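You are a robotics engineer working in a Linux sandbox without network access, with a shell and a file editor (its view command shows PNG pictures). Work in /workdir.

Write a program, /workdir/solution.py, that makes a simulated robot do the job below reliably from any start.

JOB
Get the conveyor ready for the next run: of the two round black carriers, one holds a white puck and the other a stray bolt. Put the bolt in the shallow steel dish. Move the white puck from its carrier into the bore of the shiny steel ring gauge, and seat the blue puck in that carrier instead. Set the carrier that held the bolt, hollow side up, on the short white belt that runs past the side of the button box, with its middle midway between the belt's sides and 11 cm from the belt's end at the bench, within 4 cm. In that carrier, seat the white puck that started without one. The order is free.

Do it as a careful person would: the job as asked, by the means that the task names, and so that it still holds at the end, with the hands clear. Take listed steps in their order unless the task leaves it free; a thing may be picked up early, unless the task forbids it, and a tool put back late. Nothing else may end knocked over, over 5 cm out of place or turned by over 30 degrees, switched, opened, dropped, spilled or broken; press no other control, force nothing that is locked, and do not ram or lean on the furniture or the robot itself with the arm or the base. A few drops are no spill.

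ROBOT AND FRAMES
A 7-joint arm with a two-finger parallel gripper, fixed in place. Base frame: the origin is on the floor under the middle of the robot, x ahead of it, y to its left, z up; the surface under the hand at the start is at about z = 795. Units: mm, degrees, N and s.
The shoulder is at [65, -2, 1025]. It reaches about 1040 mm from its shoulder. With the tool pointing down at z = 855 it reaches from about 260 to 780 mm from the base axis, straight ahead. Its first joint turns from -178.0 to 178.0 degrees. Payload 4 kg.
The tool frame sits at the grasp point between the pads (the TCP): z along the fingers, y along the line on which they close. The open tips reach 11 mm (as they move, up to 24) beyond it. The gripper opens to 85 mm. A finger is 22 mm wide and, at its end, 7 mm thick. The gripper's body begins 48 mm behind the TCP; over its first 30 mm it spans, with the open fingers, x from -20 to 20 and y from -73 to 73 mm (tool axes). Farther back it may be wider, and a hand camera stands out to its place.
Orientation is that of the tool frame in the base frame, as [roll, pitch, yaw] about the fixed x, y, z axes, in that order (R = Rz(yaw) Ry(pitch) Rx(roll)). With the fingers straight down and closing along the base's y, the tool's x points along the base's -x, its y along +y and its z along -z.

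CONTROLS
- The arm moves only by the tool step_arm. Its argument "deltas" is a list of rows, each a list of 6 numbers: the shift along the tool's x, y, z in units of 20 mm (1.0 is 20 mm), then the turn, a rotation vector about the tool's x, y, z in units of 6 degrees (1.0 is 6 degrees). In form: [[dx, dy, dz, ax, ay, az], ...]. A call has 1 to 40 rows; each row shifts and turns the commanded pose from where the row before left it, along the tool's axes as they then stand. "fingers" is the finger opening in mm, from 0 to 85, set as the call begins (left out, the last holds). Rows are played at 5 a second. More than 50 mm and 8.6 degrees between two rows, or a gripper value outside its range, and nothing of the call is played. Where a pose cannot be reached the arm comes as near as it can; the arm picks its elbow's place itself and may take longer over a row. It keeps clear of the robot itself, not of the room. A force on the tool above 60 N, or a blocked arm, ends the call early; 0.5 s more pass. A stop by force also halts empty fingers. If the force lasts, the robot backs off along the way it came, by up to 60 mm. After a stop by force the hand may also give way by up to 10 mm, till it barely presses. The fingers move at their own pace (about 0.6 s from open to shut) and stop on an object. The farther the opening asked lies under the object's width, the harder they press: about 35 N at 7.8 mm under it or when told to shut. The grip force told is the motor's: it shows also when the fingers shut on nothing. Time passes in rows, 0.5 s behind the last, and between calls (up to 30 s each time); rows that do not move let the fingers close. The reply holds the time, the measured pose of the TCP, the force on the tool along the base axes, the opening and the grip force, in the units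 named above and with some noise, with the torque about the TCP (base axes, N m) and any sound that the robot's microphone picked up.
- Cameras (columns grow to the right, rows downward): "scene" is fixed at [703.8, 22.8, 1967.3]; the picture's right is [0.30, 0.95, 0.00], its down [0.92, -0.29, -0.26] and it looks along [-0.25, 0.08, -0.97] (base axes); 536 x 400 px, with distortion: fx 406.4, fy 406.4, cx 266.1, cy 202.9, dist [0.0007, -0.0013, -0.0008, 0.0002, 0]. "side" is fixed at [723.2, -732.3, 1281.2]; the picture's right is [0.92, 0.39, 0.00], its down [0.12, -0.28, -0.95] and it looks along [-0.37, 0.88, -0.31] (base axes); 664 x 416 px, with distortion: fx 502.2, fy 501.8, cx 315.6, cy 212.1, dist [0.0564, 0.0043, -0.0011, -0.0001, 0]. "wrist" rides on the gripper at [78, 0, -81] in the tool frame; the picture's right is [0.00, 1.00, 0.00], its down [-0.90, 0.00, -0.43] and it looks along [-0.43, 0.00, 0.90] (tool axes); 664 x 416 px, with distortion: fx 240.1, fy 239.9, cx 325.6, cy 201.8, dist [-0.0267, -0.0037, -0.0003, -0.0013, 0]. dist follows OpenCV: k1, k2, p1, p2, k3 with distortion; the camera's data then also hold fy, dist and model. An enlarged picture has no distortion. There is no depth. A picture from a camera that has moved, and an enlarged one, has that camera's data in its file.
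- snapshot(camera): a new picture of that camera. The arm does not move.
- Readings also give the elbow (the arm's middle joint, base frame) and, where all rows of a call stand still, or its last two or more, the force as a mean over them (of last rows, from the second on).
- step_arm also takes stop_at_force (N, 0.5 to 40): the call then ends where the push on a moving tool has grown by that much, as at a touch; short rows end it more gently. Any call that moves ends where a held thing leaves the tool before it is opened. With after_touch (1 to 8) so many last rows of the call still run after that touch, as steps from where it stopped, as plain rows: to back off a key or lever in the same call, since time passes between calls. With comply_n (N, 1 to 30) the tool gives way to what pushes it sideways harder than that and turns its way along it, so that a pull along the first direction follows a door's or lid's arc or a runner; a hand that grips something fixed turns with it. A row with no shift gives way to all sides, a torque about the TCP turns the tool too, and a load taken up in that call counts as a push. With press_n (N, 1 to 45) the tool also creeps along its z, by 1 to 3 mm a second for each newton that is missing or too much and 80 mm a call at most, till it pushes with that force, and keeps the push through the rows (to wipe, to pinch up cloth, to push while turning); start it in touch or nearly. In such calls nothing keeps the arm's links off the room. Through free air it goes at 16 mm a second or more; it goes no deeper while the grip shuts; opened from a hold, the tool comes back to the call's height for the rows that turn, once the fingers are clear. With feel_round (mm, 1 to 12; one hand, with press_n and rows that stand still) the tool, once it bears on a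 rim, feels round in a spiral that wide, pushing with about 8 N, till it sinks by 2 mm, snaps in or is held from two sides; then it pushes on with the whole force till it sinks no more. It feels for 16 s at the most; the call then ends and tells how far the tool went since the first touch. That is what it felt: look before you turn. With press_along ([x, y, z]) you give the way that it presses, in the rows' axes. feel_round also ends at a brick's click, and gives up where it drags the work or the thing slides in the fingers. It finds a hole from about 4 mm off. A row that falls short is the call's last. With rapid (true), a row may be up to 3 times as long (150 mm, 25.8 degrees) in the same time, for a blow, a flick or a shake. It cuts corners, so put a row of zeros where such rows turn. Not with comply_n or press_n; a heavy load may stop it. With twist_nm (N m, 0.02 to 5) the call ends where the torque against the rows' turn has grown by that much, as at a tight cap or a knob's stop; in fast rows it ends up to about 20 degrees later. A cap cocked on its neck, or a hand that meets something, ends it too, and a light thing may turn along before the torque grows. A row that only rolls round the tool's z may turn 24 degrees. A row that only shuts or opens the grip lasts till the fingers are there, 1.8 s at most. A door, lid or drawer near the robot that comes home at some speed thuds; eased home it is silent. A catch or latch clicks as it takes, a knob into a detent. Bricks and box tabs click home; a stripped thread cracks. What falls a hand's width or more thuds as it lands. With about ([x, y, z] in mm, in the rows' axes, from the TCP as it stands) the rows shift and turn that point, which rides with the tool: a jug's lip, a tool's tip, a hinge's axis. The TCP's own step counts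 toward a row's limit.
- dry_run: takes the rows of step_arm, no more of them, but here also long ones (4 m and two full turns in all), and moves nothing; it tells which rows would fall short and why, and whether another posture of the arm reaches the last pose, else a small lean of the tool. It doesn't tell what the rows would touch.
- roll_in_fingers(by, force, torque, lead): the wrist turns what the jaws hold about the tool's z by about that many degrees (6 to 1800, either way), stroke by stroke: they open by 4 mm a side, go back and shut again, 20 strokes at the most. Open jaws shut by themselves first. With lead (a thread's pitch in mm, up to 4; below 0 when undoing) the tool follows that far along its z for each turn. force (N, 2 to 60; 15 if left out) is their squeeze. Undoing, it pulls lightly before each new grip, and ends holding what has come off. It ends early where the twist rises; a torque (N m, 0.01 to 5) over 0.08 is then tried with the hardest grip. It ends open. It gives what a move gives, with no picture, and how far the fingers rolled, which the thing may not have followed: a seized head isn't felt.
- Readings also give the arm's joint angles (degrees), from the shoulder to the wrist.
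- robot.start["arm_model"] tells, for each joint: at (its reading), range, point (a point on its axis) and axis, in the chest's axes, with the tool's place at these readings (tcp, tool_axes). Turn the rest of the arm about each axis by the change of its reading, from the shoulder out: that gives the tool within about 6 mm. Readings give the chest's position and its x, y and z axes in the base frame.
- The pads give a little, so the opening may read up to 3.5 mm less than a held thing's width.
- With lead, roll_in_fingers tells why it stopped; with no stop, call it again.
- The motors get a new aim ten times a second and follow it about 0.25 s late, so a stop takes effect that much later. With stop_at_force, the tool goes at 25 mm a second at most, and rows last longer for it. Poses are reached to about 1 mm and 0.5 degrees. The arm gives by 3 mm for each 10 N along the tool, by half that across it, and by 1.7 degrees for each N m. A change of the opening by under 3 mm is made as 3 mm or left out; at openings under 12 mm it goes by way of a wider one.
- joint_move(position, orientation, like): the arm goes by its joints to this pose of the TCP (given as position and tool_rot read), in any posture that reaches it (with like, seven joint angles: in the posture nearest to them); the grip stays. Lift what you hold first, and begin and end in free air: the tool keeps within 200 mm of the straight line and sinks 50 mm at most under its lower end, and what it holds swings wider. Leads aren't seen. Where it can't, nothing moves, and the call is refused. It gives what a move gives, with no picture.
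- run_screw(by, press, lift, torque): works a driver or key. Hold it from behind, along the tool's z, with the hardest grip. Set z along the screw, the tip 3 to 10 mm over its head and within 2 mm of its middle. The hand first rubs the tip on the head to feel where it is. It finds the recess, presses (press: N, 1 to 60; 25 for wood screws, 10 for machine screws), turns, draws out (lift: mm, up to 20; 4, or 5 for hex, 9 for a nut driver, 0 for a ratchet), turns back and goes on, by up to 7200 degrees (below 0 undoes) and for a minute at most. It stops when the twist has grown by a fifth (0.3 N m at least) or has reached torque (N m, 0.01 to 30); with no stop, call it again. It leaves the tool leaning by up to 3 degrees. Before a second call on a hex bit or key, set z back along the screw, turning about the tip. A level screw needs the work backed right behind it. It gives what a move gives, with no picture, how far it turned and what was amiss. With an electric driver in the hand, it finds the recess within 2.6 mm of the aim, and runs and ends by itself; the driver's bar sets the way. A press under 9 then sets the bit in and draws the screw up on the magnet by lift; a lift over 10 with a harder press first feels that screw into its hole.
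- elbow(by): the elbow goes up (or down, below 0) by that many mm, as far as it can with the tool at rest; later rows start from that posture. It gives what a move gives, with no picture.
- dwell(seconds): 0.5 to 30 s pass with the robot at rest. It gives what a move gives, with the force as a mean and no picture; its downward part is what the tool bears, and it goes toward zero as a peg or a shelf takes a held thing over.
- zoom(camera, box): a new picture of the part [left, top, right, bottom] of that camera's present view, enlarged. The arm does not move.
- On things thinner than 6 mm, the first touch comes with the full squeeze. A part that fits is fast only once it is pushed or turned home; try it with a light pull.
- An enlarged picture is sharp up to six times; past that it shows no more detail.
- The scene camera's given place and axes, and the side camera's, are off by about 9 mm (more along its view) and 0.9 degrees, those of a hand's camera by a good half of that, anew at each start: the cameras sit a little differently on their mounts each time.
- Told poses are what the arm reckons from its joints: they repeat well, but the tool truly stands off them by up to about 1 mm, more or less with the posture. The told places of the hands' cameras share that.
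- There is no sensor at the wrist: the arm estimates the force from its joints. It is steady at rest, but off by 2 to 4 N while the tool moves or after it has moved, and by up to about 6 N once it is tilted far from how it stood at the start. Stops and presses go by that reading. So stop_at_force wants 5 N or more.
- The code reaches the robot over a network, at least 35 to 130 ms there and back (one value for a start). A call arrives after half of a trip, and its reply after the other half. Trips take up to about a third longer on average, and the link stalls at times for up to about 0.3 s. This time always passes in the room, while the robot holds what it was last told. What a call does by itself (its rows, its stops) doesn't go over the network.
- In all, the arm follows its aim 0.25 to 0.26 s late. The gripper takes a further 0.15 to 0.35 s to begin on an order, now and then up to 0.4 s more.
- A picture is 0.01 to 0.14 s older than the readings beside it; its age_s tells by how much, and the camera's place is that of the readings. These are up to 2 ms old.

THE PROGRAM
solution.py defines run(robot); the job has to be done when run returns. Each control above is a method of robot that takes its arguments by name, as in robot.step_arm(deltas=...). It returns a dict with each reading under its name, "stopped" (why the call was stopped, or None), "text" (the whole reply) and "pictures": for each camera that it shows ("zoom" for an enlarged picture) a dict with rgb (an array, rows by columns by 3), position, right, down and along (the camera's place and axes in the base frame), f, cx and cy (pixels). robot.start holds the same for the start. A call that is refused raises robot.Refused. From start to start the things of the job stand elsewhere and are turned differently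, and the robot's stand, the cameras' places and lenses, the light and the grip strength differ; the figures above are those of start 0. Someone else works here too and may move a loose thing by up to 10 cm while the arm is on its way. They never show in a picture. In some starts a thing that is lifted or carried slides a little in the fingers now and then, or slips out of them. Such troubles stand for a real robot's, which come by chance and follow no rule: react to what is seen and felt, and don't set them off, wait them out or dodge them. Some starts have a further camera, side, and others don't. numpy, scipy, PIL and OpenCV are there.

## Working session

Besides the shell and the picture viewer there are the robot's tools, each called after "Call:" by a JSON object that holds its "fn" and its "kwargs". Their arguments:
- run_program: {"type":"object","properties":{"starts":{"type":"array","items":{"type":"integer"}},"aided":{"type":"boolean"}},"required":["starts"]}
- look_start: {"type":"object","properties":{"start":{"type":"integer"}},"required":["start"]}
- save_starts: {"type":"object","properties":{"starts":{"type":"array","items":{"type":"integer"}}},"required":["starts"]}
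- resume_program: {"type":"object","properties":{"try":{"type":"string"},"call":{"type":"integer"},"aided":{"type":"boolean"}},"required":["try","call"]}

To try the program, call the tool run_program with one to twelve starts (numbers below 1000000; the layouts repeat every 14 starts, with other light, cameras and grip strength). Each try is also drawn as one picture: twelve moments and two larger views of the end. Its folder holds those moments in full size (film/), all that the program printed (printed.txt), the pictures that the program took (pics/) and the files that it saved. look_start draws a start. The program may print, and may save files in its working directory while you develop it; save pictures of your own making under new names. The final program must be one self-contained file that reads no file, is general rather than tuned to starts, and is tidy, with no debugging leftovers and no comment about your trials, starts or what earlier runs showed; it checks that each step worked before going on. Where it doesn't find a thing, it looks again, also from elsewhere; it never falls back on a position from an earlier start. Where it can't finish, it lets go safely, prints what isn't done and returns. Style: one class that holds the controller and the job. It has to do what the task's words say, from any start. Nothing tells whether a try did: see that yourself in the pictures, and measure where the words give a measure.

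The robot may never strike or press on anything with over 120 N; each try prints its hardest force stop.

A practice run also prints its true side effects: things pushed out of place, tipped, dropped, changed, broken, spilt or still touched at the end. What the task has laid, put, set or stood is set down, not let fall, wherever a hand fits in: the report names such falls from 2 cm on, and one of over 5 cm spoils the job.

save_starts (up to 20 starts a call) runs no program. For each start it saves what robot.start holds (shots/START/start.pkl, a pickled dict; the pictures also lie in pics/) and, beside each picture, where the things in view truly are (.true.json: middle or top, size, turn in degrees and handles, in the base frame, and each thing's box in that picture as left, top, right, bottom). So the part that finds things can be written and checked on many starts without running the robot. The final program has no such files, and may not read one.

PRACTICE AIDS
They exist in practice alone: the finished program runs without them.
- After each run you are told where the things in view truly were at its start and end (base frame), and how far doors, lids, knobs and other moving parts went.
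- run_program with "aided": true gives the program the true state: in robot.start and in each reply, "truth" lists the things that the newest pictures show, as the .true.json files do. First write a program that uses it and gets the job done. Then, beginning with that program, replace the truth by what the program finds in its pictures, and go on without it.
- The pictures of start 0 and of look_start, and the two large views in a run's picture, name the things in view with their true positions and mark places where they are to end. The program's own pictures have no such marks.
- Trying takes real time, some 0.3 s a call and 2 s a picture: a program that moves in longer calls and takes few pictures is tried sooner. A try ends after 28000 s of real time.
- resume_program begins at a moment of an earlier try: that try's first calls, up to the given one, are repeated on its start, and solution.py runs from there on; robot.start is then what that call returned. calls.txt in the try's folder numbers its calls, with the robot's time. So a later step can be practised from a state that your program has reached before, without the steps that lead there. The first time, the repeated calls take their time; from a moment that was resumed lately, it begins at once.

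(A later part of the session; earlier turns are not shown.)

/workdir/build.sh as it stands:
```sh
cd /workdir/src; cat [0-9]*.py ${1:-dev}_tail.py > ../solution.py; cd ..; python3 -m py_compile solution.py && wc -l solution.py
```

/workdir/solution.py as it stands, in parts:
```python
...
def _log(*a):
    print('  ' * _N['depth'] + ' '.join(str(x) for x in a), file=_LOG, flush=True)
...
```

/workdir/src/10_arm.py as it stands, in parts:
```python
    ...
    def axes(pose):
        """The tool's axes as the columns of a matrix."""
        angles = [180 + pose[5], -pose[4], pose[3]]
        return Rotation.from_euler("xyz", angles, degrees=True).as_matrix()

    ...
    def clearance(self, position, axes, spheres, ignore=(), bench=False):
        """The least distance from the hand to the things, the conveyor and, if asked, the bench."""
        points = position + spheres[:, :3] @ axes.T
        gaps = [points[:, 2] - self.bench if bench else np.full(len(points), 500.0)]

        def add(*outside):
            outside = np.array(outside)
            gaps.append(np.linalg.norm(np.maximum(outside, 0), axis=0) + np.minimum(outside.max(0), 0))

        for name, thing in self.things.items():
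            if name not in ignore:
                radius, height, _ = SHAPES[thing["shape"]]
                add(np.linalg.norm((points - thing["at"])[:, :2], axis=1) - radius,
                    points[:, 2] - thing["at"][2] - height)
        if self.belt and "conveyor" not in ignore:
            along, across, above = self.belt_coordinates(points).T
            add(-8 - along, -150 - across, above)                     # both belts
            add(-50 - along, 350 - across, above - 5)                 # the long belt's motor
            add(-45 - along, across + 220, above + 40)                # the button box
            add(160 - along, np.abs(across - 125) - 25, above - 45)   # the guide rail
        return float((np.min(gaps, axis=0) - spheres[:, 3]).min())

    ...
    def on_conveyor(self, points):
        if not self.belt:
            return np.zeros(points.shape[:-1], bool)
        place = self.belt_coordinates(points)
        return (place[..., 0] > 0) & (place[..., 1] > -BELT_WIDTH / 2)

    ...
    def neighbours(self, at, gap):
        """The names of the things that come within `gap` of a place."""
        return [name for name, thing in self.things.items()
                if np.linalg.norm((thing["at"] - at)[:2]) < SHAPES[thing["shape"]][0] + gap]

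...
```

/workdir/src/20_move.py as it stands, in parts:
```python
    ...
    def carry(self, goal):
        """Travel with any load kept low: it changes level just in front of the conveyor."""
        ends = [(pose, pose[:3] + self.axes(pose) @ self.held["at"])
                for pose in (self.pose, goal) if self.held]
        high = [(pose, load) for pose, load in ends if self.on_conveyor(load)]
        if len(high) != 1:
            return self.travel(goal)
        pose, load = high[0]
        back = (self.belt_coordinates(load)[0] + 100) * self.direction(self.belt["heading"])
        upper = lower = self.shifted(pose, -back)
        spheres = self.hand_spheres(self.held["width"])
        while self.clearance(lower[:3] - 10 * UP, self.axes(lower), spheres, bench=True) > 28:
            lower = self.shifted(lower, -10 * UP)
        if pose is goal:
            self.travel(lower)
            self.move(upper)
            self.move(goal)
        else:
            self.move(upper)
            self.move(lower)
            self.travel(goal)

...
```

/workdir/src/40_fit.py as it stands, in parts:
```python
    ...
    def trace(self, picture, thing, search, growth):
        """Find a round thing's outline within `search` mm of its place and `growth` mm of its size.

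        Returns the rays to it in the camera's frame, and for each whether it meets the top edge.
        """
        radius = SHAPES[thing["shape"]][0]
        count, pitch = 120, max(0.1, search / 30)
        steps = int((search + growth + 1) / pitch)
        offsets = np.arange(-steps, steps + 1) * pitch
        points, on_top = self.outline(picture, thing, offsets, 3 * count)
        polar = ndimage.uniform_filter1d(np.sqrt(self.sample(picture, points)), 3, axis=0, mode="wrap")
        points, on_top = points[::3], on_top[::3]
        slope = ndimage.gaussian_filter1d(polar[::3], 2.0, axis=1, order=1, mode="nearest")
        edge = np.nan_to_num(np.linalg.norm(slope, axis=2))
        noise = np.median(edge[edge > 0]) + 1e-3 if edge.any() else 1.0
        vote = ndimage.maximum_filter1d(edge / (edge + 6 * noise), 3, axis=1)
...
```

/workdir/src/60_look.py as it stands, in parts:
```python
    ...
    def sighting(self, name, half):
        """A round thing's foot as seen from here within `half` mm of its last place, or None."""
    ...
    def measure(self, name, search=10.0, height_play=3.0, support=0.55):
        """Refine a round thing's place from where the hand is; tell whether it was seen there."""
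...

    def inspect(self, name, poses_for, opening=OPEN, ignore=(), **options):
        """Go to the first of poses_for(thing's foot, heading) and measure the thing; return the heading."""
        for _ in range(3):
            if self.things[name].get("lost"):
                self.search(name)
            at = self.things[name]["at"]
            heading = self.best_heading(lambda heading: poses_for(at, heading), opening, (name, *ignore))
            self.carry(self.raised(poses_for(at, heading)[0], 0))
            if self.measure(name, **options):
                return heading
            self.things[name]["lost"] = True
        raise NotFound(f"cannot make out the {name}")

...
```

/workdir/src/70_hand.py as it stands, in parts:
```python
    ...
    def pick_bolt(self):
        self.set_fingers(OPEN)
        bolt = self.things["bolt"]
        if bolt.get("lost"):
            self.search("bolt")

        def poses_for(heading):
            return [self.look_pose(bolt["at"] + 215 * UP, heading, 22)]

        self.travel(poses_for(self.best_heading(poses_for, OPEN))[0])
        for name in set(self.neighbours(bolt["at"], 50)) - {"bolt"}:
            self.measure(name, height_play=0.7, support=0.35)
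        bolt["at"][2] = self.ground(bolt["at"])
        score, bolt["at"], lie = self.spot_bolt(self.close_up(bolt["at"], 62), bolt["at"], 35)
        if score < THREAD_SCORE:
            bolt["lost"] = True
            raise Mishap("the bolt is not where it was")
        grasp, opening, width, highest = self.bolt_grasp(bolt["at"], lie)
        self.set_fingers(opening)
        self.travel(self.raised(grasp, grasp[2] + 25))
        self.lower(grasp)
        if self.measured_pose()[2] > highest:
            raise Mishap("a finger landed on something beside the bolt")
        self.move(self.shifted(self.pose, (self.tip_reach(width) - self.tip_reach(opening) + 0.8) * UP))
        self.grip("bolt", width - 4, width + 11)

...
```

```bash
cd /workdir && sed -i 's/growth + 1) \/ pitch/growth + 4) \/ pitch/' src/40_fit.py && sh build.sh && cat > slips.py <<'E'
import sys,re
for run in sys.argv[1:]:
    L=open(run+'/dev.log').read().split('\n'); print('==',run)
    for i,l in enumerate(L):
        if '!!' in l:
            prev=[x.strip() for x in L[max(0,i-8):i] if x.strip().startswith('#')][-2:]
            print(l.strip()); [print('     ',x[:170]) for x in prev]
            nxt=[x.strip() for x in L[i:] if 'truth' in x][:1]; print('     ',*nxt)
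E
python3 slips.py runs/014_start1 runs/014_start15 runs/014_start16
```

```text
1360 solution.py
== runs/014_start1
!! Mishap('the bolt carrier slipped out of the fingers')
      #67 step_arm  t 130.2 [400.0, 130.6, 857.3] [-179.9, -0.1, -20.0] F [0.3, 0.6, -0.5] w 11.7 41.6
      #68 joint_move  t 135.3 [461.4, 147.1, 863.2] [179.9, -0.2, 67.5] F [0.8, 0.3, 0.7] w 0.0 33.0 the held thing left the tool; the commanded pose is now the measured one
      truth bolt:493,534,808/0 dish:492,530,799/ puck:746,364,963/0 puck:278,-57,804/0 carrier:498,128,801/0 puck:467,369,804/0 gauge:315,290,802/0 carrier:746,364,952/0
!! Mishap('the bolt carrier slipped out of the fingers')
      #84 step_arm  t 163.3 [482.4, 168.9, 857.3] [179.8, -0.1, 20.1] F [-3.0, -0.2, -1.5] w 11.3 40.7
      #85 joint_move  t 165.2 [483.5, 166.4, 858.4] [-180.0, 0.0, 30.2] F [-2.2, 0.0, 0.8] w 0.0 30.5 the held thing left the tool; the commanded pose is now the measured one
      truth bolt:493,534,808/0 dish:492,530,799/ puck:746,364,963/0 puck:278,-57,804/0 carrier:503,129,801/0 puck:467,369,804/0 gauge:315,290,802/0 carrier:746,364,952/0
!! Mishap('the carried white puck slipped out of the fingers')
      #150 step_arm  t 270.7 [610.8, 364.1, 1008.2] [180.0, -30.3, 30.1] F [0.1, 0.5, -0.1] w 7.4 3.2 stopped in row 7: the held thing left the tool; the commanded pose is now 
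      #151 dwell {'seconds': 0.5} t 271.8 [611.0, 364.0, 1008.4] [180.0, -30.3, 30.1] F [0.1, 0.5, 0.0] w 0.0 30.1
      truth bolt:493,534,808/0 dish:492,530,799/ puck:668,359,959/19 puck:278,-57,804/0 carrier:739,165,951/0 puck:738,164,962/0 carrier:746,364,952/0 gauge:315,290,802/0
!! Mishap('the carried white puck lay aslant and has to be taken anew')
      #172 step_arm {'fingers': 85.0} t 298.1 [506.0, 362.1, 822.6] [180.0, -19.8, 19.8] F [-0.7, 1.0, 1.5] w 85.0 0.1
      #173 step_arm  t 299.3 [505.4, 362.3, 852.6] [180.0, -19.9, 19.8] F [-1.5, -0.8, -1.3] w 85.0 0.0
      truth bolt:493,534,808/0 dish:492,530,799/ puck:498,360,804/0 puck:278,-57,804/0 carrier:739,165,951/0 puck:738,164,962/0 gauge:315,290,802/0 carrier:746,364,952/0
== runs/014_start15
!! Mishap('the carried white puck slipped out of the fingers')
      #118 joint_move  t 206.5 [495.7, 276.2, 861.2] [179.5, -30.1, 47.2] F [-0.1, -2.7, 0.2] w 25.3 0.1 the held thing left the tool; the commanded pose is now the measured on
      #119 dwell {'seconds': 0.5} t 207.5 [495.9, 276.3, 861.3] [179.5, -30.1, 47.2] F [-0.2, -2.3, 0.1] w 0.0 33.4
      truth bolt:493,535,808/0 dish:492,530,799/ puck:503,286,804/0 puck:278,-57,804/0 carrier:740,164,951/0 puck:740,163,962/0 gauge:315,290,802/0 carrier:746,364,952/0
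!! Mishap('the blue puck slipped out of the fingers')
      #161 step_arm  t 266.1 [531.4, 329.1, 982.3] [-179.8, -29.9, 30.0] F [-0.7, -1.6, 0.5] w 24.9 0.1 stopped in row 6: the held thing left the tool; the commanded pose is no
      #162 dwell {'seconds': 0.5} t 267.2 [531.1, 329.3, 981.9] [-179.8, -29.8, 29.9] F [-0.5, -1.3, 0.7] w 0.0 36.1
      truth bolt:493,535,808/0 dish:492,530,799/ puck:315,290,804/0 puck:527,328,804/0 carrier:740,164,951/0 puck:740,163,962/0 carrier:746,364,952/0 gauge:315,290,802/0
== runs/014_start16
!! Mishap('the bolt carrier slipped out of the fingers')
      #69 step_arm  t 131.1 [492.8, 153.1, 1006.3] [179.7, -0.1, -76.5] F [2.1, 0.5, -1.9] w 11.1 23.5
      #70 step_arm  t 133.7 [702.4, 153.0, 1004.3] [179.9, -0.1, -76.5] F [-0.3, 0.4, -0.6] w 0.0 18.8 stopped in row 9: the held thing left the tool; the commanded pose is now
      truth bolt:483,535,808/0 dish:480,531,799/ puck:746,364,963/0 puck:366,-88,804/0 carrier:742,166,951/0 puck:425,212,804/0 carrier:746,364,952/0
!! Mishap('the loose white puck slipped out of the fingers')
      #86 joint_move  t 160.2 [532.9, 160.9, 851.6] [-179.6, -30.2, 7.5] F [1.6, 0.4, -2.2] w 40.5 2.9 the held thing left the tool; the commanded pose is now the measured one
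      #87 dwell {'seconds': 0.5} t 161.3 [532.8, 161.2, 851.4] [-179.6, -30.2, 7.5] F [1.2, -0.2, -2.3] w 0.0 16.5
      truth bolt:483,535,808/0 dish:480,531,799/ puck:746,364,963/0 puck:366,-88,804/0 carrier:742,166,951/0 puck:530,180,804/0 gauge:249,226,802/0 carrier:746,364,952/0
```

```bash
cd /workdir && cat > src/inject_part.txt <<'E'
_DROPS = {}
class _Dropper:
    """dev only: opens the fingers at random points of a carry"""
    def __init__(s, robot):
        s._r = robot; s.start = robot.start; s.Refused = robot.Refused
        s.rng = np.random.default_rng(int(robot.start['pictures']['wrist']['rgb'].sum()) % 100000 + SEED)
    def __getattr__(s, n):
        def call(**k):
            j = _N.get('job'); f = getattr(s._r, n)
            if not (j and j.held and _DROPS.get(j.held['name'], 0) < LIMIT.get(j.held['shape'], 2)): return f(**k)
            w = min(85.0, j.held['width'] + (4 if j.held['shape'] == 'carrier' else 9))
            if n == 'step_arm' and len(k['deltas']) >= 6 and 'stop_at_force' not in k and 'press_n' not in k and s.rng.random() < PROB:
                d = k['deltas']; i = int(s.rng.integers(0, len(d) - 2))
                if i: f(deltas=d[:i])
                r = f(deltas=d[i:i + 5], fingers=w)
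            elif n == 'joint_move' and s.rng.random() < PROB / 2:
                r0 = np.array(j.reading['position']); t = s.rng.uniform(0.2, 0.9); goal = np.array(k['position'])
                try: f(**dict(k, position=(r0 + t * (goal - r0)).tolist()))
                except s.Refused: return f(**k)
                r = s._r.step_arm(deltas=[[0.0] * 6] * 3, fingers=w)
            else: return f(**k)
            _DROPS[j.held['name']] = _DROPS.get(j.held['name'], 0) + 1
            _log('INJECTED DROP', j.held['name'], r['position']); s._r.dwell(seconds=0.5)
            r = s._r.step_arm(deltas=[[0.0] * 6], fingers=0.0); r['stopped'] = 'the held thing left the tool'
            return r
        return call
_plain_run = run
def run(robot): _plain_run(_Dropper(robot))
E
cat > inject.sh <<'E'
sh build.sh; echo "PROB=${1:-0.35}; SEED=${2:-0}; LIMIT=${3:-dict(bolt=1,carrier=3,puck=2)}" >> solution.py; cat src/inject_part.txt >> solution.py; python3 -m py_compile solution.py
E
sh inject.sh
```

```text
1360 solution.py
```

Call:
{"fn": "run_program", "kwargs": {"starts": [0,6,10,12,13,5], "aided": true}}

```text
start 0: the program ran to its end; ended at 387 s after 255 calls; force stops 0; side effects: none; picture: runs/015_start0/film.png
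truly, at the start (base frame, mm): bolt middle [383.0, 40.0, 812.0], turned -90.0 degrees; scrap dish top [475.0, 522.0, 799.0], turned -97.0 degrees; puck middle [746.0, 314.0, 963.0], turned -90.0 degrees; ring gauge bore top [217.0, 109.0, 795.0], turned -91.0 degrees; puck middle [295.0, -134.0, 804.0], turned 88.0 degrees; carrier top [746.0, 314.0, 953.0], turned -90.0 degrees; puck carrier middle [383.0, 40.0, 801.0], turned -90.0 degrees; cross belt start top [750.0, 110.0, 945.0], turned -90.0 degrees; puck middle [406.0, 207.0, 804.0], turned 146.0 degrees; carrier top [383.0, 40.0, 803.0], turned -90.0 degrees; ring gauge middle [217.0, 109.0, 802.0], turned -91.0 degrees
truly, at the end (base frame, mm): bolt middle [479.0, 526.0, 808.0], turned -131.0 degrees; scrap dish top [475.0, 522.0, 799.0], turned -97.0 degrees; puck middle [217.0, 109.0, 805.0], turned -119.0 degrees; ring gauge bore top [217.0, 109.0, 795.0], turned -91.0 degrees; puck middle [746.0, 314.0, 963.0], turned -101.0 degrees; carrier top [746.0, 314.0, 953.0], turned -90.0 degrees; puck carrier middle [745.0, 114.0, 951.0], turned 52.0 degrees; cross belt start top [750.0, 110.0, 945.0], turned -90.0 degrees; puck middle [745.0, 114.0, 962.0], turned 53.0 degrees; carrier top [745.0, 114.0, 953.0], turned 52.0 degrees; ring gauge middle [217.0, 109.0, 802.0], turned -91.0 degrees
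truly, parts that move: start button slides from 0 (shut) to 4 (open) mm: -0 at the start, -0 to -0 on the way, -0 at the end; stop button slides from 0 (shut) to 4 (open) mm: -0 at the start, -0 to -0 on the way, -0 at the end; direction switch turns from -30 (shut) to 30 (open) degrees: -30 at the start, -30 to -30 on the way, -30 at the end; reset button slides from 0 (shut) to 4 (open) mm: -0 at the start, -0 to -0 on the way, -0 at the end; jog button slides from 0 (shut) to 4 (open) mm: -0 at the start, -0 to -0 on the way, -0 at the end; camera hold switch turns from -30 (shut) to 30 (open) degrees: -30 at the start, -30 to -30 on the way, -30 at the end; read button slides from 0 (shut) to 4 (open) mm: -0 at the start, -0 to -0 on the way, -0 at the end
Trouble: the bolt carrier slipped out of the fingers.
Trouble: the loose white puck slipped out of the fingers.
Trouble: the carried white puck slipped out of the fingers.
Trouble: the blue puck slipped out of the fingers.
The conveyor is ready.

start 6: the program ran to its end; ended at 438 s after 290 calls; force stops 0; side effects: puck was dropped, not set down; puck was dropped, not set down; blue puck was dropped, not set down; picture: runs/015_start6/film.png
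truly, at the start (base frame, mm): bolt middle [545.0, 135.0, 812.0], turned -90.0 degrees; scrap dish top [536.0, 515.0, 799.0], turned -127.0 degrees; puck middle [796.0, 364.0, 963.0], turned -90.0 degrees; ring gauge bore top [336.0, 387.0, 795.0], turned -64.0 degrees; puck middle [398.0, -90.0, 804.0], turned -81.0 degrees; carrier top [796.0, 364.0, 953.0], turned -90.0 degrees; puck carrier middle [545.0, 135.0, 801.0], turned -90.0 degrees; cross belt start top [800.0, 160.0, 945.0], turned -90.0 degrees; puck middle [560.0, 242.0, 804.0], turned -161.0 degrees; carrier top [545.0, 135.0, 803.0], turned -90.0 degrees; ring gauge middle [336.0, 387.0, 802.0], turned -64.0 degrees
truly, at the end (base frame, mm): bolt middle [538.0, 519.0, 808.0], turned -121.0 degrees; scrap dish top [536.0, 515.0, 799.0], turned -127.0 degrees; puck middle [339.0, 387.0, 805.0], turned -77.0 degrees; ring gauge bore top [339.0, 387.0, 795.0], turned -66.0 degrees; puck middle [796.0, 364.0, 963.0], turned -14.0 degrees; carrier top [796.0, 364.0, 953.0], turned -90.0 degrees; puck carrier middle [793.0, 163.0, 951.0], turned -60.0 degrees; cross belt start top [800.0, 160.0, 945.0], turned -90.0 degrees; puck middle [793.0, 163.0, 962.0], turned -129.0 degrees; carrier top [793.0, 163.0, 953.0], turned -60.0 degrees; ring gauge middle [339.0, 387.0, 803.0], turned -66.0 degrees
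truly, parts that move: start button slides from 0 (shut) to 4 (open) mm: -0 at the start, -0 to -0 on the way, -0 at the end; stop button slides from 0 (shut) to 4 (open) mm: -0 at the start, -0 to -0 on the way, -0 at the end; direction switch turns from -30 (shut) to 30 (open) degrees: -30 at the start, -30 to -30 on the way, -30 at the end; reset button slides from 0 (shut) to 4 (open) mm: -0 at the start, -0 to -0 on the way, -0 at the end; camera hold switch turns from -30 (shut) to 30 (open) degrees: -30 at the start, -30 to -30 on the way, -30 at the end; jog button slides from 0 (shut) to 4 (open) mm: -0 at the start, -0 to -0 on the way, -0 at the end; read button slides from 0 (shut) to 4 (open) mm: -0 at the start, -0 to -0 on the way, -0 at the end
Trouble: the bolt carrier slipped out of the fingers.
Trouble: the loose white puck slipped out of the fingers.
Trouble: the loose white puck slipped out of the fingers.
Trouble: the carried white puck slipped out of the fingers.
Trouble: the blue puck slipped out of the fingers.
Trouble: the blue puck slipped out of the fingers.
The conveyor is ready.

start 10: the program ran to its end; ended at 716 s after 440 calls; force stops 0; side effects: puck was dropped, not set down; picture: runs/015_start10/film.png
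truly, at the start (base frame, mm): bolt middle [450.0, 90.0, 812.0], turned -90.0 degrees; scrap dish top [349.0, 568.0, 799.0], turned 95.0 degrees; puck middle [746.0, 364.0, 963.0], turned -90.0 degrees; ring gauge bore top [393.0, 387.0, 795.0], turned 95.0 degrees; puck middle [320.0, -148.0, 804.0], turned 31.0 degrees; carrier top [746.0, 364.0, 953.0], turned -90.0 degrees; puck carrier middle [450.0, 90.0, 801.0], turned -90.0 degrees; cross belt start top [750.0, 160.0, 945.0], turned -90.0 degrees; puck middle [529.0, 417.0, 804.0], turned -119.0 degrees; carrier top [450.0, 90.0, 803.0], turned -90.0 degrees; ring gauge middle [393.0, 387.0, 802.0], turned 95.0 degrees
truly, at the end (base frame, mm): bolt middle [352.0, 573.0, 808.0], turned -111.0 degrees; scrap dish top [349.0, 568.0, 799.0], turned 95.0 degrees; puck middle [391.0, 390.0, 804.0], turned -30.0 degrees; ring gauge bore top [391.0, 390.0, 795.0], turned 94.0 degrees; puck middle [746.0, 364.0, 963.0], turned 11.0 degrees; carrier top [746.0, 364.0, 953.0], turned -90.0 degrees; puck carrier middle [742.0, 163.0, 951.0], turned -161.0 degrees; cross belt start top [750.0, 160.0, 945.0], turned -90.0 degrees; puck middle [624.0, 152.0, 833.0], turned 92.0 degrees; carrier top [742.0, 163.0, 953.0], turned -161.0 degrees; ring gauge middle [391.0, 390.0, 802.0], turned 94.0 degrees
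truly, parts that move: start button slides from 0 (shut) to 4 (open) mm: -0 at the start, -0 to -0 on the way, -0 at the end; stop button slides from 0 (shut) to 4 (open) mm: -0 at the start, -0 to -0 on the way, -0 at the end; direction switch turns from -30 (shut) to 30 (open) degrees: -30 at the start, -30 to -30 on the way, -30 at the end; reset button slides from 0 (shut) to 4 (open) mm: -0 at the start, -0 to -0 on the way, -0 at the end; jog button slides from 0 (shut) to 4 (open) mm: -0 at the start, -0 to -0 on the way, -0 at the end; camera hold switch turns from -30 (shut) to 30 (open) degrees: -30 at the start, -30 to -30 on the way, -30 at the end; read button slides from 0 (shut) to 4 (open) mm: -0 at the start, -0 to -0 on the way, -0 at the end; zero button slides from 0 (shut) to 4 (open) mm: -0 at the start, -0 to -0 on the way, -0 at the end
Trouble: the bolt carrier slipped out of the fingers.
Trouble: the bolt carrier slipped out of the fingers.
Trouble: the bolt carrier slipped out of the fingers.
Trouble: the loose white puck slipped out of the fingers.
Trouble: cannot find the loose white puck.
Trouble: cannot find the loose white puck.
Trouble: cannot find the loose white puck.
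Trouble: cannot find the loose white puck.
Trouble: cannot find the loose white puck.
Trouble: cannot find the loose white puck.
Not done: the loose white puck is not in its place, the bolt carrier.

start 12: the program ran to its end; ended at 430 s after 287 calls; force stops 0; side effects: none; picture: runs/015_start12/film.png
truly, at the start (base frame, mm): bolt middle [386.0, 40.0, 812.0], turned -90.0 degrees; scrap dish top [349.0, 537.0, 799.0], turned 155.0 degrees; puck middle [746.0, 314.0, 963.0], turned -90.0 degrees; ring gauge bore top [252.0, 205.0, 795.0], turned 99.0 degrees; puck middle [340.0, -87.0, 804.0], turned 60.0 degrees; carrier top [746.0, 314.0, 953.0], turned -90.0 degrees; puck carrier middle [386.0, 40.0, 801.0], turned -90.0 degrees; cross belt start top [750.0, 110.0, 945.0], turned -90.0 degrees; puck middle [538.0, 234.0, 804.0], turned -151.0 degrees; carrier top [386.0, 40.0, 803.0], turned -90.0 degrees; ring gauge middle [252.0, 205.0, 802.0], turned 99.0 degrees; plain steel dish middle [349.0, 537.0, 811.0], turned 155.0 degrees
truly, at the end (base frame, mm): bolt middle [352.0, 543.0, 804.0], turned -119.0 degrees; scrap dish top [349.0, 537.0, 799.0], turned 155.0 degrees; puck middle [252.0, 205.0, 804.0], turned -114.0 degrees; ring gauge bore top [252.0, 205.0, 795.0], turned 99.0 degrees; puck middle [745.0, 314.0, 963.0], turned -180.0 degrees; carrier top [746.0, 314.0, 953.0], turned -90.0 degrees; puck carrier middle [745.0, 115.0, 951.0], turned 118.0 degrees; cross belt start top [750.0, 110.0, 945.0], turned -90.0 degrees; puck middle [743.0, 115.0, 962.0], turned -128.0 degrees; carrier top [745.0, 115.0, 953.0], turned 118.0 degrees; ring gauge middle [252.0, 205.0, 802.0], turned 99.0 degrees
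truly, parts that move: start button slides from 0 (shut) to 4 (open) mm: -0 at the start, -0 to -0 on the way, -0 at the end; stop button slides from 0 (shut) to 4 (open) mm: -0 at the start, -0 to -0 on the way, -0 at the end; direction switch turns from -30 (shut) to 30 (open) degrees: -30 at the start, -30 to -30 on the way, -30 at the end; reset button slides from 0 (shut) to 4 (open) mm: -0 at the start, -0 to -0 on the way, -0 at the end; jog button slides from 0 (shut) to 4 (open) mm: -0 at the start, -0 to -0 on the way, -0 at the end; camera hold switch turns from -30 (shut) to 30 (open) degrees: -30 at the start, -30 to -30 on the way, -30 at the end
Trouble: the bolt slipped out of the fingers.
Trouble: the bolt carrier slipped out of the fingers.
Trouble: the loose white puck slipped out of the fingers.
Trouble: the loose white puck slipped out of the fingers.
Trouble: the carried white puck slipped out of the fingers.
Trouble: the carried white puck lay aslant and has to be taken anew.
The conveyor is ready.

start 13: the program ran to its end; ended at 378 s after 253 calls; force stops 0; side effects: blue puck was dropped, not set down; puck was dropped, not set down; picture: runs/015_start13/film.png
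truly, at the start (base frame, mm): bolt middle [404.0, 140.0, 812.0], turned -90.0 degrees; scrap dish top [354.0, 639.0, 799.0], turned -139.0 degrees; puck middle [746.0, 414.0, 963.0], turned -90.0 degrees; ring gauge bore top [276.0, 308.0, 795.0], turned -87.0 degrees; puck middle [270.0, -101.0, 804.0], turned 12.0 degrees; carrier top [746.0, 414.0, 953.0], turned -90.0 degrees; puck carrier middle [404.0, 140.0, 801.0], turned -90.0 degrees; cross belt start top [750.0, 210.0, 945.0], turned -90.0 degrees; puck middle [496.0, 338.0, 804.0], turned -56.0 degrees; carrier top [404.0, 140.0, 803.0], turned -90.0 degrees; start button middle [639.0, -55.0, 874.0], slid to -0.0 (shut 0.0, open 4.0); stop button middle [639.0, -117.0, 874.0], slid to -0.0 (shut 0.0, open 4.0); reset button middle [639.0, -179.0, 874.0], slid to -0.0 (shut 0.0, open 4.0); direction switch middle [740.0, -70.0, 881.0], turned to -30.0 degrees (shut -30.0, open 30.0); jog button middle [639.0, -241.0, 874.0], slid to -0.0 (shut 0.0, open 4.0); camera hold switch middle [740.0, -165.0, 881.0], turned to -30.0 degrees (shut -30.0, open 30.0)
truly, at the end (base frame, mm): bolt middle [351.0, 634.0, 808.0], turned 58.0 degrees; scrap dish top [354.0, 639.0, 799.0], turned -139.0 degrees; puck middle [276.0, 308.0, 804.0], turned -80.0 degrees; ring gauge bore top [276.0, 308.0, 795.0], turned -87.0 degrees; puck middle [746.0, 414.0, 963.0], turned -111.0 degrees; carrier top [746.0, 414.0, 953.0], turned -90.0 degrees; puck carrier middle [739.0, 214.0, 951.0], turned -4.0 degrees; cross belt start top [750.0, 210.0, 945.0], turned -90.0 degrees; puck middle [739.0, 215.0, 962.0], turned -87.0 degrees; carrier top [739.0, 214.0, 953.0], turned -4.0 degrees; ring gauge middle [276.0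, 308.0, 802.0], turned -87.0 degrees
truly, parts that move: start button slides from 0 (shut) to 4 (open) mm: -0 at the start, -0 to -0 on the way, -0 at the end; stop button slides from 0 (shut) to 4 (open) mm: -0 at the start, -0 to -0 on the way, -0 at the end; reset button slides from 0 (shut) to 4 (open) mm: -0 at the start, -0 to -0 on the way, -0 at the end; direction switch turns from -30 (shut) to 30 (open) degrees: -30 at the start, -30 to -30 on the way, -30 at the end; jog button slides from 0 (shut) to 4 (open) mm: -0 at the start, -0 to -0 on the way, -0 at the end; camera hold switch turns from -30 (shut) to 30 (open) degrees: -30 at the start, -30 to -30 on the way, -30 at the end; read button slides from 0 (shut) to 4 (open) mm: -0 at the start, -0 to -0 on the way, -0 at the end
Trouble: the loose white puck slipped out of the fingers.
Trouble: the carried white puck slipped out of the fingers.
Trouble: the blue puck slipped out of the fingers.
Trouble: the blue puck slipped out of the fingers.
The conveyor is ready.

start 5: the program ran to its end; ended at 371 s after 220 calls; force stops 0; side effects: none; picture: runs/015_start5/film.png
truly, at the start (base frame, mm): bolt middle [387.0, 40.0, 812.0], turned -90.0 degrees; scrap dish top [327.0, 428.0, 799.0], turned -86.0 degrees; puck middle [746.0, 314.0, 963.0], turned -90.0 degrees; ring gauge bore top [239.0, 70.0, 795.0], turned 59.0 degrees; puck middle [406.0, -82.0, 804.0], turned -98.0 degrees; carrier top [746.0, 314.0, 953.0], turned -90.0 degrees; puck carrier middle [387.0, 40.0, 801.0], turned -90.0 degrees; cross belt start top [750.0, 110.0, 945.0], turned -90.0 degrees; puck middle [503.0, 148.0, 804.0], turned -77.0 degrees; carrier top [387.0, 40.0, 803.0],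 turned -90.0 degrees; plain steel dish middle [327.0, 428.0, 811.0], turned -86.0 degrees; puck carrier middle [746.0, 314.0, 952.0], turned -90.0 degrees; ring gauge middle [239.0, 70.0, 802.0], turned 59.0 degrees
truly, at the end (base frame, mm): bolt middle [326.0, 435.0, 808.0], turned -120.0 degrees; scrap dish top [324.0, 432.0, 799.0], turned -87.0 degrees; puck middle [239.0, 70.0, 804.0], turned 21.0 degrees; ring gauge bore top [239.0, 70.0, 795.0], turned 59.0 degrees; puck middle [746.0, 315.0, 963.0], turned -66.0 degrees; carrier top [746.0, 314.0, 953.0], turned -90.0 degrees; puck carrier middle [744.0, 115.0, 951.0], turned -41.0 degrees; cross belt start top [750.0, 110.0, 945.0], turned -90.0 degrees; puck middle [744.0, 115.0, 962.0], turned -129.0 degrees; carrier top [744.0, 115.0, 953.0], turned -41.0 degrees; ring gauge middle [239.0, 70.0, 802.0], turned 59.0 degrees; plain steel dish middle [324.0, 432.0, 811.0], turned -87.0 degrees
truly, parts that move: start button slides from 0 (shut) to 4 (open) mm: -0 at the start, -0 to -0 on the way, -0 at the end; stop button slides from 0 (shut) to 4 (open) mm: -0 at the start, -0 to -0 on the way, -0 at the end; direction switch turns from -30 (shut) to 30 (open) degrees: -30 at the start, -30 to -30 on the way, -30 at the end; reset button slides from 0 (shut) to 4 (open) mm: -0 at the start, -0 to -0 on the way, -0 at the end; jog button slides from 0 (shut) to 4 (open) mm: -0 at the start, -0 to -0 on the way, -0 at the end; camera hold switch turns from -30 (shut) to 30 (open) degrees: -30 at the start, -30 to -30 on the way, -30 at the end
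Trouble: the blue puck slipped out of the fingers.
Trouble: the blue puck slipped out of the fingers.
The conveyor is ready.
```

```bash
cd /workdir; for r in runs/015_*; do echo == $r; awk '/INJECTED/{sub(/^ +/,""); print; f=1} f&&/truth/{sub(/^ +/,""); print "    " $0; f=0}' $r/dev.log | cut -c1-190; done; grep -n -A3 "call" runs/015_start5/dev.log | grep -E "dish|set_down" | head; sed -n '/pick_bolt/,/bolt_in_dish/p' runs/015_start5/dev.log | grep -E "#|fit|truth" | cut -c1-170
```

```text
== runs/015_start0
INJECTED DROP bolt carrier [702.4, 105.1, 1005.4]
    truth bolt:479,526,808/0 dish:475,522,799/ puck:746,314,963/0 puck:295,-134,804/0 carrier:685,112,951/0 puck:406,207,804/0 carrier:746,314,952/0
INJECTED DROP loose white puck [543.5, 20.5, 877.4]
    truth bolt:479,526,808/0 dish:475,522,799/ puck:746,314,963/0 puck:295,-134,804/0 carrier:745,114,951/0 puck:515,16,804/0 gauge:217,109,802/0 carrier:746,314,952/0
INJECTED DROP carried white puck [537.0, 312.5, 1007.8]
    truth bolt:479,526,808/0 dish:475,522,799/ puck:586,325,804/0 puck:295,-134,804/0 carrier:745,114,951/0 puck:745,114,962/0 carrier:746,314,952/0 gauge:217,109,802/0
INJECTED DROP blue puck [535.9, 288.7, 1003.7]
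    truth bolt:479,526,808/0 dish:475,522,799/ puck:217,109,805/1 puck:540,284,804/0 carrier:745,114,951/0 puck:745,114,962/0 carrier:746,314,952/0 gauge:217,109,802/0
== runs/015_start10
INJECTED DROP bolt carrier [490.2, 154.4, 1006.1]
    truth bolt:352,573,808/0 dish:349,568,799/ puck:746,364,963/0 puck:320,-148,804/0 carrier:526,161,801/0 puck:529,417,804/0 gauge:393,387,802/0 carrier:746,364,952/0
INJECTED DROP bolt carrier [500.1, 186.2, 859.8]
    truth bolt:352,573,808/0 dish:349,568,799/ puck:746,364,963/0 puck:320,-148,804/0 carrier:538,195,801/0 puck:529,417,804/0 carrier:746,364,952/0 gauge:393,387,802/0
INJECTED DROP bolt carrier [610.8, 153.6, 1005.3]
    truth bolt:352,573,808/0 dish:349,568,799/ puck:746,364,963/0 puck:320,-148,804/0 carrier:538,163,801/0 puck:529,417,804/0 carrier:746,364,952/0
INJECTED DROP loose white puck [678.0, 139.7, 1002.8]
    truth bolt:352,573,808/0 dish:349,568,799/ puck:746,364,963/0 puck:320,-148,804/0 carrier:742,163,951/0 puck:624,152,833/90 carrier:746,364,952/0
== runs/015_start12
INJECTED DROP bolt [356.2, 333.4, 874.0]
    truth bolt:378,311,800/172 dish:349,537,799/ puck:746,314,963/0 puck:340,-87,804/0 carrier:386,40,801/0 puck:538,234,804/0 gauge:252,205,802/0 carrier:746,314,952/0
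INJECTED DROP bolt carrier [491.2, 108.7, 990.2]
    truth bolt:352,543,804/172 dish:349,537,799/ puck:746,314,963/0 puck:340,-87,804/0 carrier:528,115,801/0 puck:538,234,804/0 carrier:746,314,952/0 gauge:252,205,802/0
INJECTED DROP loose white puck [537.0, 148.3, 887.8]
    truth bolt:352,543,804/172 dish:349,537,799/ puck:746,314,963/0 puck:340,-87,804/0 carrier:745,115,951/0 puck:535,148,804/0 carrier:746,314,952/0 gauge:252,205,802/0
INJECTED DROP loose white puck [534.7, 125.0, 855.5]
    truth bolt:352,543,804/172 dish:349,537,799/ puck:746,314,963/0 puck:340,-87,804/0 carrier:745,115,951/0 puck:534,126,804/0 carrier:746,314,952/0 gauge:252,205,802/0
INJECTED DROP carried white puck [597.7, 314.5, 1008.0]
    truth bolt:352,543,804/172 dish:349,537,799/ puck:664,308,958/19 puck:340,-87,804/0 carrier:745,115,951/0 puck:743,115,962/0 carrier:746,314,952/0 gauge:252,205,802/0
== runs/015_start13
INJECTED DROP loose white puck [530.5, 189.1, 1001.7]
    truth bolt:351,634,808/0 dish:354,639,799/ puck:746,414,963/0 puck:270,-101,804/0 carrier:739,214,951/0 puck:528,181,804/0 gauge:276,308,802/0 carrier:746,414,952/0
INJECTED DROP carried white puck [611.8, 414.4, 1008.1]
    truth bolt:351,634,808/0 dish:354,639,799/ puck:704,419,968/0 puck:270,-101,804/0 carrier:739,214,951/0 puck:739,215,962/0 carrier:746,414,952/0 gauge:276,308,802/0
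INJECTED DROP blue puck [687.9, 379.4, 1003.6]
    truth bolt:351,634,808/0 dish:354,639,799/ puck:276,308,804/0 puck:586,362,804/0 carrier:739,214,951/0 puck:739,215,962/0 carrier:746,414,952/0
INJECTED DROP blue puck [529.9, 379.9, 868.0]
    truth bolt:351,634,808/0 dish:354,639,799/ puck:276,308,804/0 puck:532,379,804/0 carrier:739,214,951/0 puck:739,215,962/0 carrier:746,414,952/0 gauge:276,308,802/0
== runs/015_start5
INJECTED DROP blue puck [686.7, 279.9, 1002.6]
    truth bolt:326,435,808/0 dish:324,432,799/ puck:239,70,804/0 puck:416,329,804/0 carrier:744,115,951/0 puck:744,115,962/0 carrier:746,314,952/0
== runs/015_start6
INJECTED DROP bolt carrier [537.2, 152.3, 990.2]
    truth bolt:538,519,808/0 dish:536,515,799/ puck:796,364,963/0 puck:398,-90,804/0 carrier:577,153,801/0 puck:560,243,804/0 carrier:796,364,952/0 gauge:336,387,802/0
INJECTED DROP loose white puck [573.5, 192.2, 849.0]
    truth bolt:538,519,808/0 dish:536,515,799/ puck:796,364,963/0 puck:398,-90,804/0 carrier:793,163,951/0 puck:571,201,804/0 carrier:796,364,952/0 gauge:336,387,802/0
INJECTED DROP loose white puck [727.0, 139.3, 1000.9]
    truth bolt:538,519,808/0 dish:536,515,799/ puck:796,364,963/0 puck:398,-90,804/0 carrier:793,163,951/0 puck:624,140,804/0 carrier:796,364,952/0
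INJECTED DROP carried white puck [584.1, 363.8, 1008.3]
    truth bolt:538,519,808/0 dish:536,515,799/ puck:606,344,804/0 puck:398,-90,804/0 carrier:793,163,951/0 puck:793,163,962/0 carrier:796,364,952/0 gauge:336,387,802/0
INJECTED DROP blue puck [584.1, 340.1, 1002.8]
    truth bolt:538,519,808/0 dish:536,515,799/ puck:339,387,805/1 puck:582,339,804/0 carrier:793,163,951/0 puck:793,163,962/0 carrier:796,364,952/0 gauge:339,387,803/1
INJECTED DROP blue puck [582.0, 339.1, 848.0]
    truth bolt:538,519,808/0 dish:536,515,799/ puck:339,387,805/1 puck:584,337,804/0 carrier:793,163,951/0 puck:793,163,962/0 carrier:796,364,952/0 gauge:339,387,803/1
17-     truth bolt:387,40,812/0 dish:327,428,799/ puck:746,314,963/0 puck:406,-82,804/0 carrier:387,40,801/0 puck:503,148,804/0 gauge:239,70,802/0 carrier:746,314,952/0
67:> bolt_to_dish () call 32
91:  > inspect (dish, ., 9.50) call 44
98:  > set_down ([327.14 428.45 798.4 ], 60) call 46
110:> bolt_in_dish () call 52
112:  > inspect (dish, .) call 53
130-         truth bolt:328,432,808/0 dish:327,428,799/ puck:746,314,963/0 puck:406,-82,804/0 carrier:387,40,801/0 puck:503,148,804/0 gauge:239,70,802/0
143:  > set_down ([745. 114. 945.], 99.45) call 67
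162-       truth bolt:328,432,808/0 dish:327,428,799/ puck:746,314,963/0 puck:406,-82,804/0 carrier:744,115,951/0 puck:503,148,804/0 carrier:746,314,952/0
204-           truth bolt:328,432,808/0 dish:327,428,799/ puck:746,314,963/0 puck:406,-82,804/0 carrier:744,115,951/0 puck:675,102,990/0 carrier:746,314,952/0
    #33 step_arm {'fingers': 85.0} t 75.9 [343.9, -50.1, 1167.5] [179.8, -13.8, 0.1] F [0.0, 2.7, -0.8] w 85.2 0.1  
    #34 joint_move  t 81.0 [361.2, 10.4, 913.7] [180.0, -21.8, 50.1] F [0.1, 3.4, -0.5] w 85.2 0.0  
    #35 zoom -> pic[16]
       truth bolt:387,40,812/0 dish:327,428,799/ puck:746,314,963/0 puck:406,-82,804/0 carrier:387,40,801/0 puck:503,148,804/0 gauge:239,70,802/0
    fit_outline ({shape=carrier at=[388.  42. 795.]}, 10.00, 0.70) -> {shape=carrier at=[386.95  39.84 794.84] up=[-0.  0.  1.] support=1.00}
    #36 zoom -> pic[17]
       truth bolt:387,40,812/0 dish:327,428,799/ puck:746,314,963/0 puck:406,-82,804/0 carrier:387,40,801/0 puck:503,148,804/0 gauge:239,70,802/0
    #37 step_arm {'fingers': 24.0} t 83.4 [361.4, 10.3, 914.0] [180.0, -21.8, 50.1] F [0.1, 3.4, -0.4] w 24.5 0.0  
    #38 joint_move  t 86.0 [386.7, 36.2, 865.4] [-179.8, 0.0, 92.9] F [0.9, 1.0, -0.2] w 24.5 0.3  
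    #39 step_arm  t 86.9 [386.9, 36.4, 851.4] [-179.8, 0.0, 92.9] F [0.6, 0.9, 1.7] w 24.5 0.1  
    #40 step_arm {'stop_at_force': 8} t 88.3 [386.6, 36.1, 833.9] [-179.8, 0.0, 92.9] F [0.1, 1.8, 0.9] w 24.5 0.0  
    #41 step_arm {'stop_at_force': 6} t 90.5 [387.4, 36.3, 826.9] [-179.8, 0.0, 92.9] F [-1.7, 0.7, 0.8] w 24.5 0.2 stopped in row 8: the force on the tool changed by as 
    #42 step_arm  t 91.3 [386.6, 35.9, 827.7] [-179.8, 0.0, 92.9] F [-1.2, 2.0, -1.9] w 24.5 0.0  
      #43 step_arm {'fingers': 0.0} t 92.6 [386.5, 35.9, 827.7] [-179.8, 0.0, 92.9] F [-1.4, 1.9, -1.9] w 9.5 20.5  
      #44 step_arm  t 93.9 [386.6, 36.4, 858.1] [-179.8, 0.0, 92.9] F [-0.6, 1.3, -0.6] w 9.5 20.9  
    #45 joint_move  t 99.0 [315.1, 406.6, 883.6] [-179.8, -0.1, 60.3] F [0.0, 1.0, -0.5] w 9.5 20.2  
    #46 zoom -> pic[18]
       truth bolt:316,410,867/2 dish:327,428,799/ puck:746,314,963/0 puck:406,-82,804/0 carrier:387,40,801/0 puck:503,148,804/0 gauge:239,70,802/0 carrier:746,314,952/0
    fit_outline ({shape=dish at=[328. 428. 795.]}, 10.00, 1) -> {shape=dish at=[327.14 428.45 794.4 ] up=[-0.  0.  1.] support=0.77}
    #47 joint_move  t 100.4 [326.7, 429.0, 884.2] [-179.8, 0.0, 60.3] F [-0.2, 2.4, -0.5] w 9.5 21.0  
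    #48 step_arm  t 101.4 [326.6, 428.3, 851.7] [-179.8, 0.0, 59.8] F [1.4, 1.8, -1.1] w 9.5 20.9  
    #49 step_arm {'stop_at_force': 8} t 103.0 [326.5, 428.3, 829.7] [-179.8, 0.0, 59.8] F [-1.7, 0.7, 0.3] w 9.5 20.8  
    #50 step_arm {'stop_at_force': 6} t 105.2 [327.0, 428.7, 823.9] [-179.8, 0.0, 59.8] F [-0.5, 0.8, 1.9] w 9.5 20.4 stopped in row 7: the force on the tool changed by a
      #51 step_arm {'fingers': 23.5} t 106.4 [327.0, 428.7, 823.9] [-179.8, 0.0, 59.8] F [-0.3, 1.0, 1.4] w 23.6 0.0  
      #52 step_arm  t 107.7 [327.0, 428.6, 853.9] [-179.8, 0.0, 59.8] F [-0.1, 3.3, 0.8] w 23.6 0.0  
```

View /workdir/runs/015_start10/film.png

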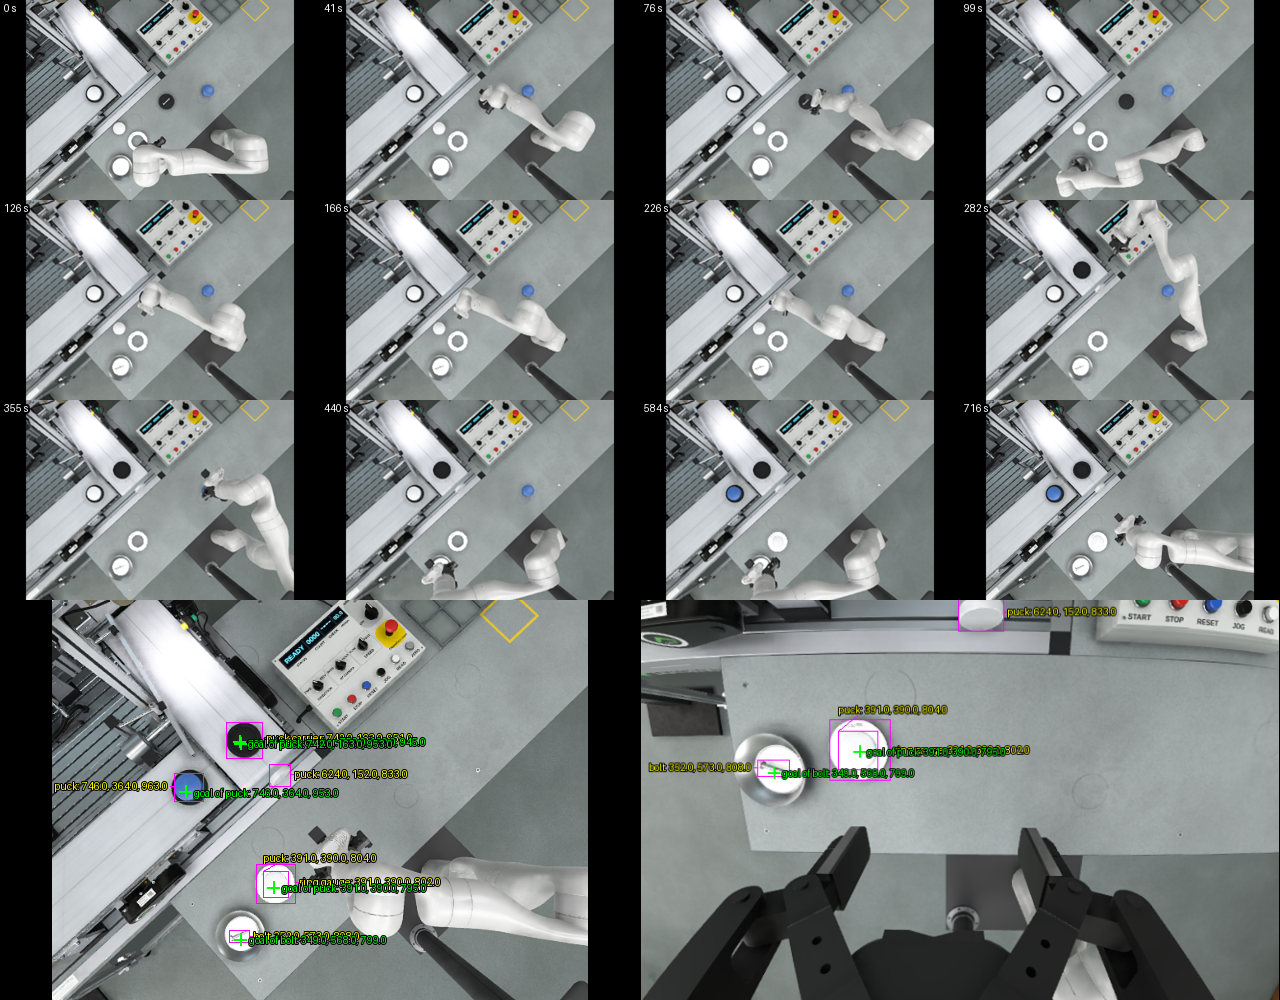

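```bash
cd /workdir && cat > ed.py <<'E'
def sub(f,a,b):
    f='/workdir/src/'+f; s=open(f).read(); assert s.count(a)==1,(f,a,s.count(a)); open(f,'w').write(s.replace(a,b))
E
python3 - <<'E'
from ed import sub
sub('70_hand.py','''        for name in set(self.neighbours(bolt["at"], 50)) - {"bolt"}:
            self.measure(name, height_play=0.7, support=0.35)
''','''        self.measure_around(bolt["at"])
''')
sub('60_look.py','''    def inspect(self''','''    def measure_around(self, at):
        """Measure the round things that lie near a place on the bench, or may have been moved there."""
        for name in self.neighbours(at, 130):
            thing = self.things[name]
            if name == "bolt" or self.on_conveyor(thing["at"]) or self.measure(name, height_play=0.7):
                continue
            moved = self.sighting(name, 130)
            if moved is not None:
                thing["at"] = np.array([*moved[:2], thing["at"][2]])
                self.measure(name, height_play=0.7, support=0.35)

    def inspect(self''')
sub('10_arm.py','''        """The least distance from the hand to the things, the conveyor and, if asked, the bench."""
        points = position + spheres[:, :3] @ axes.T
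        gaps = [points[:, 2] - self.bench if bench else np.full(len(points), 500.0)]
''','''        """The least distance from the hand to the things and the conveyor.

        With `bench`, also to the layer over the bench into which a thing may have been moved.
        """
        points = position + spheres[:, :3] @ axes.T
        gaps = [points[:, 2] - self.bench - 18 if bench else np.full(len(points), 500.0)]
''')
sub('20_move.py','bench=True) > 28:','bench=True) > 22:')
E
sh build.sh
```

```text
1373 solution.py
```

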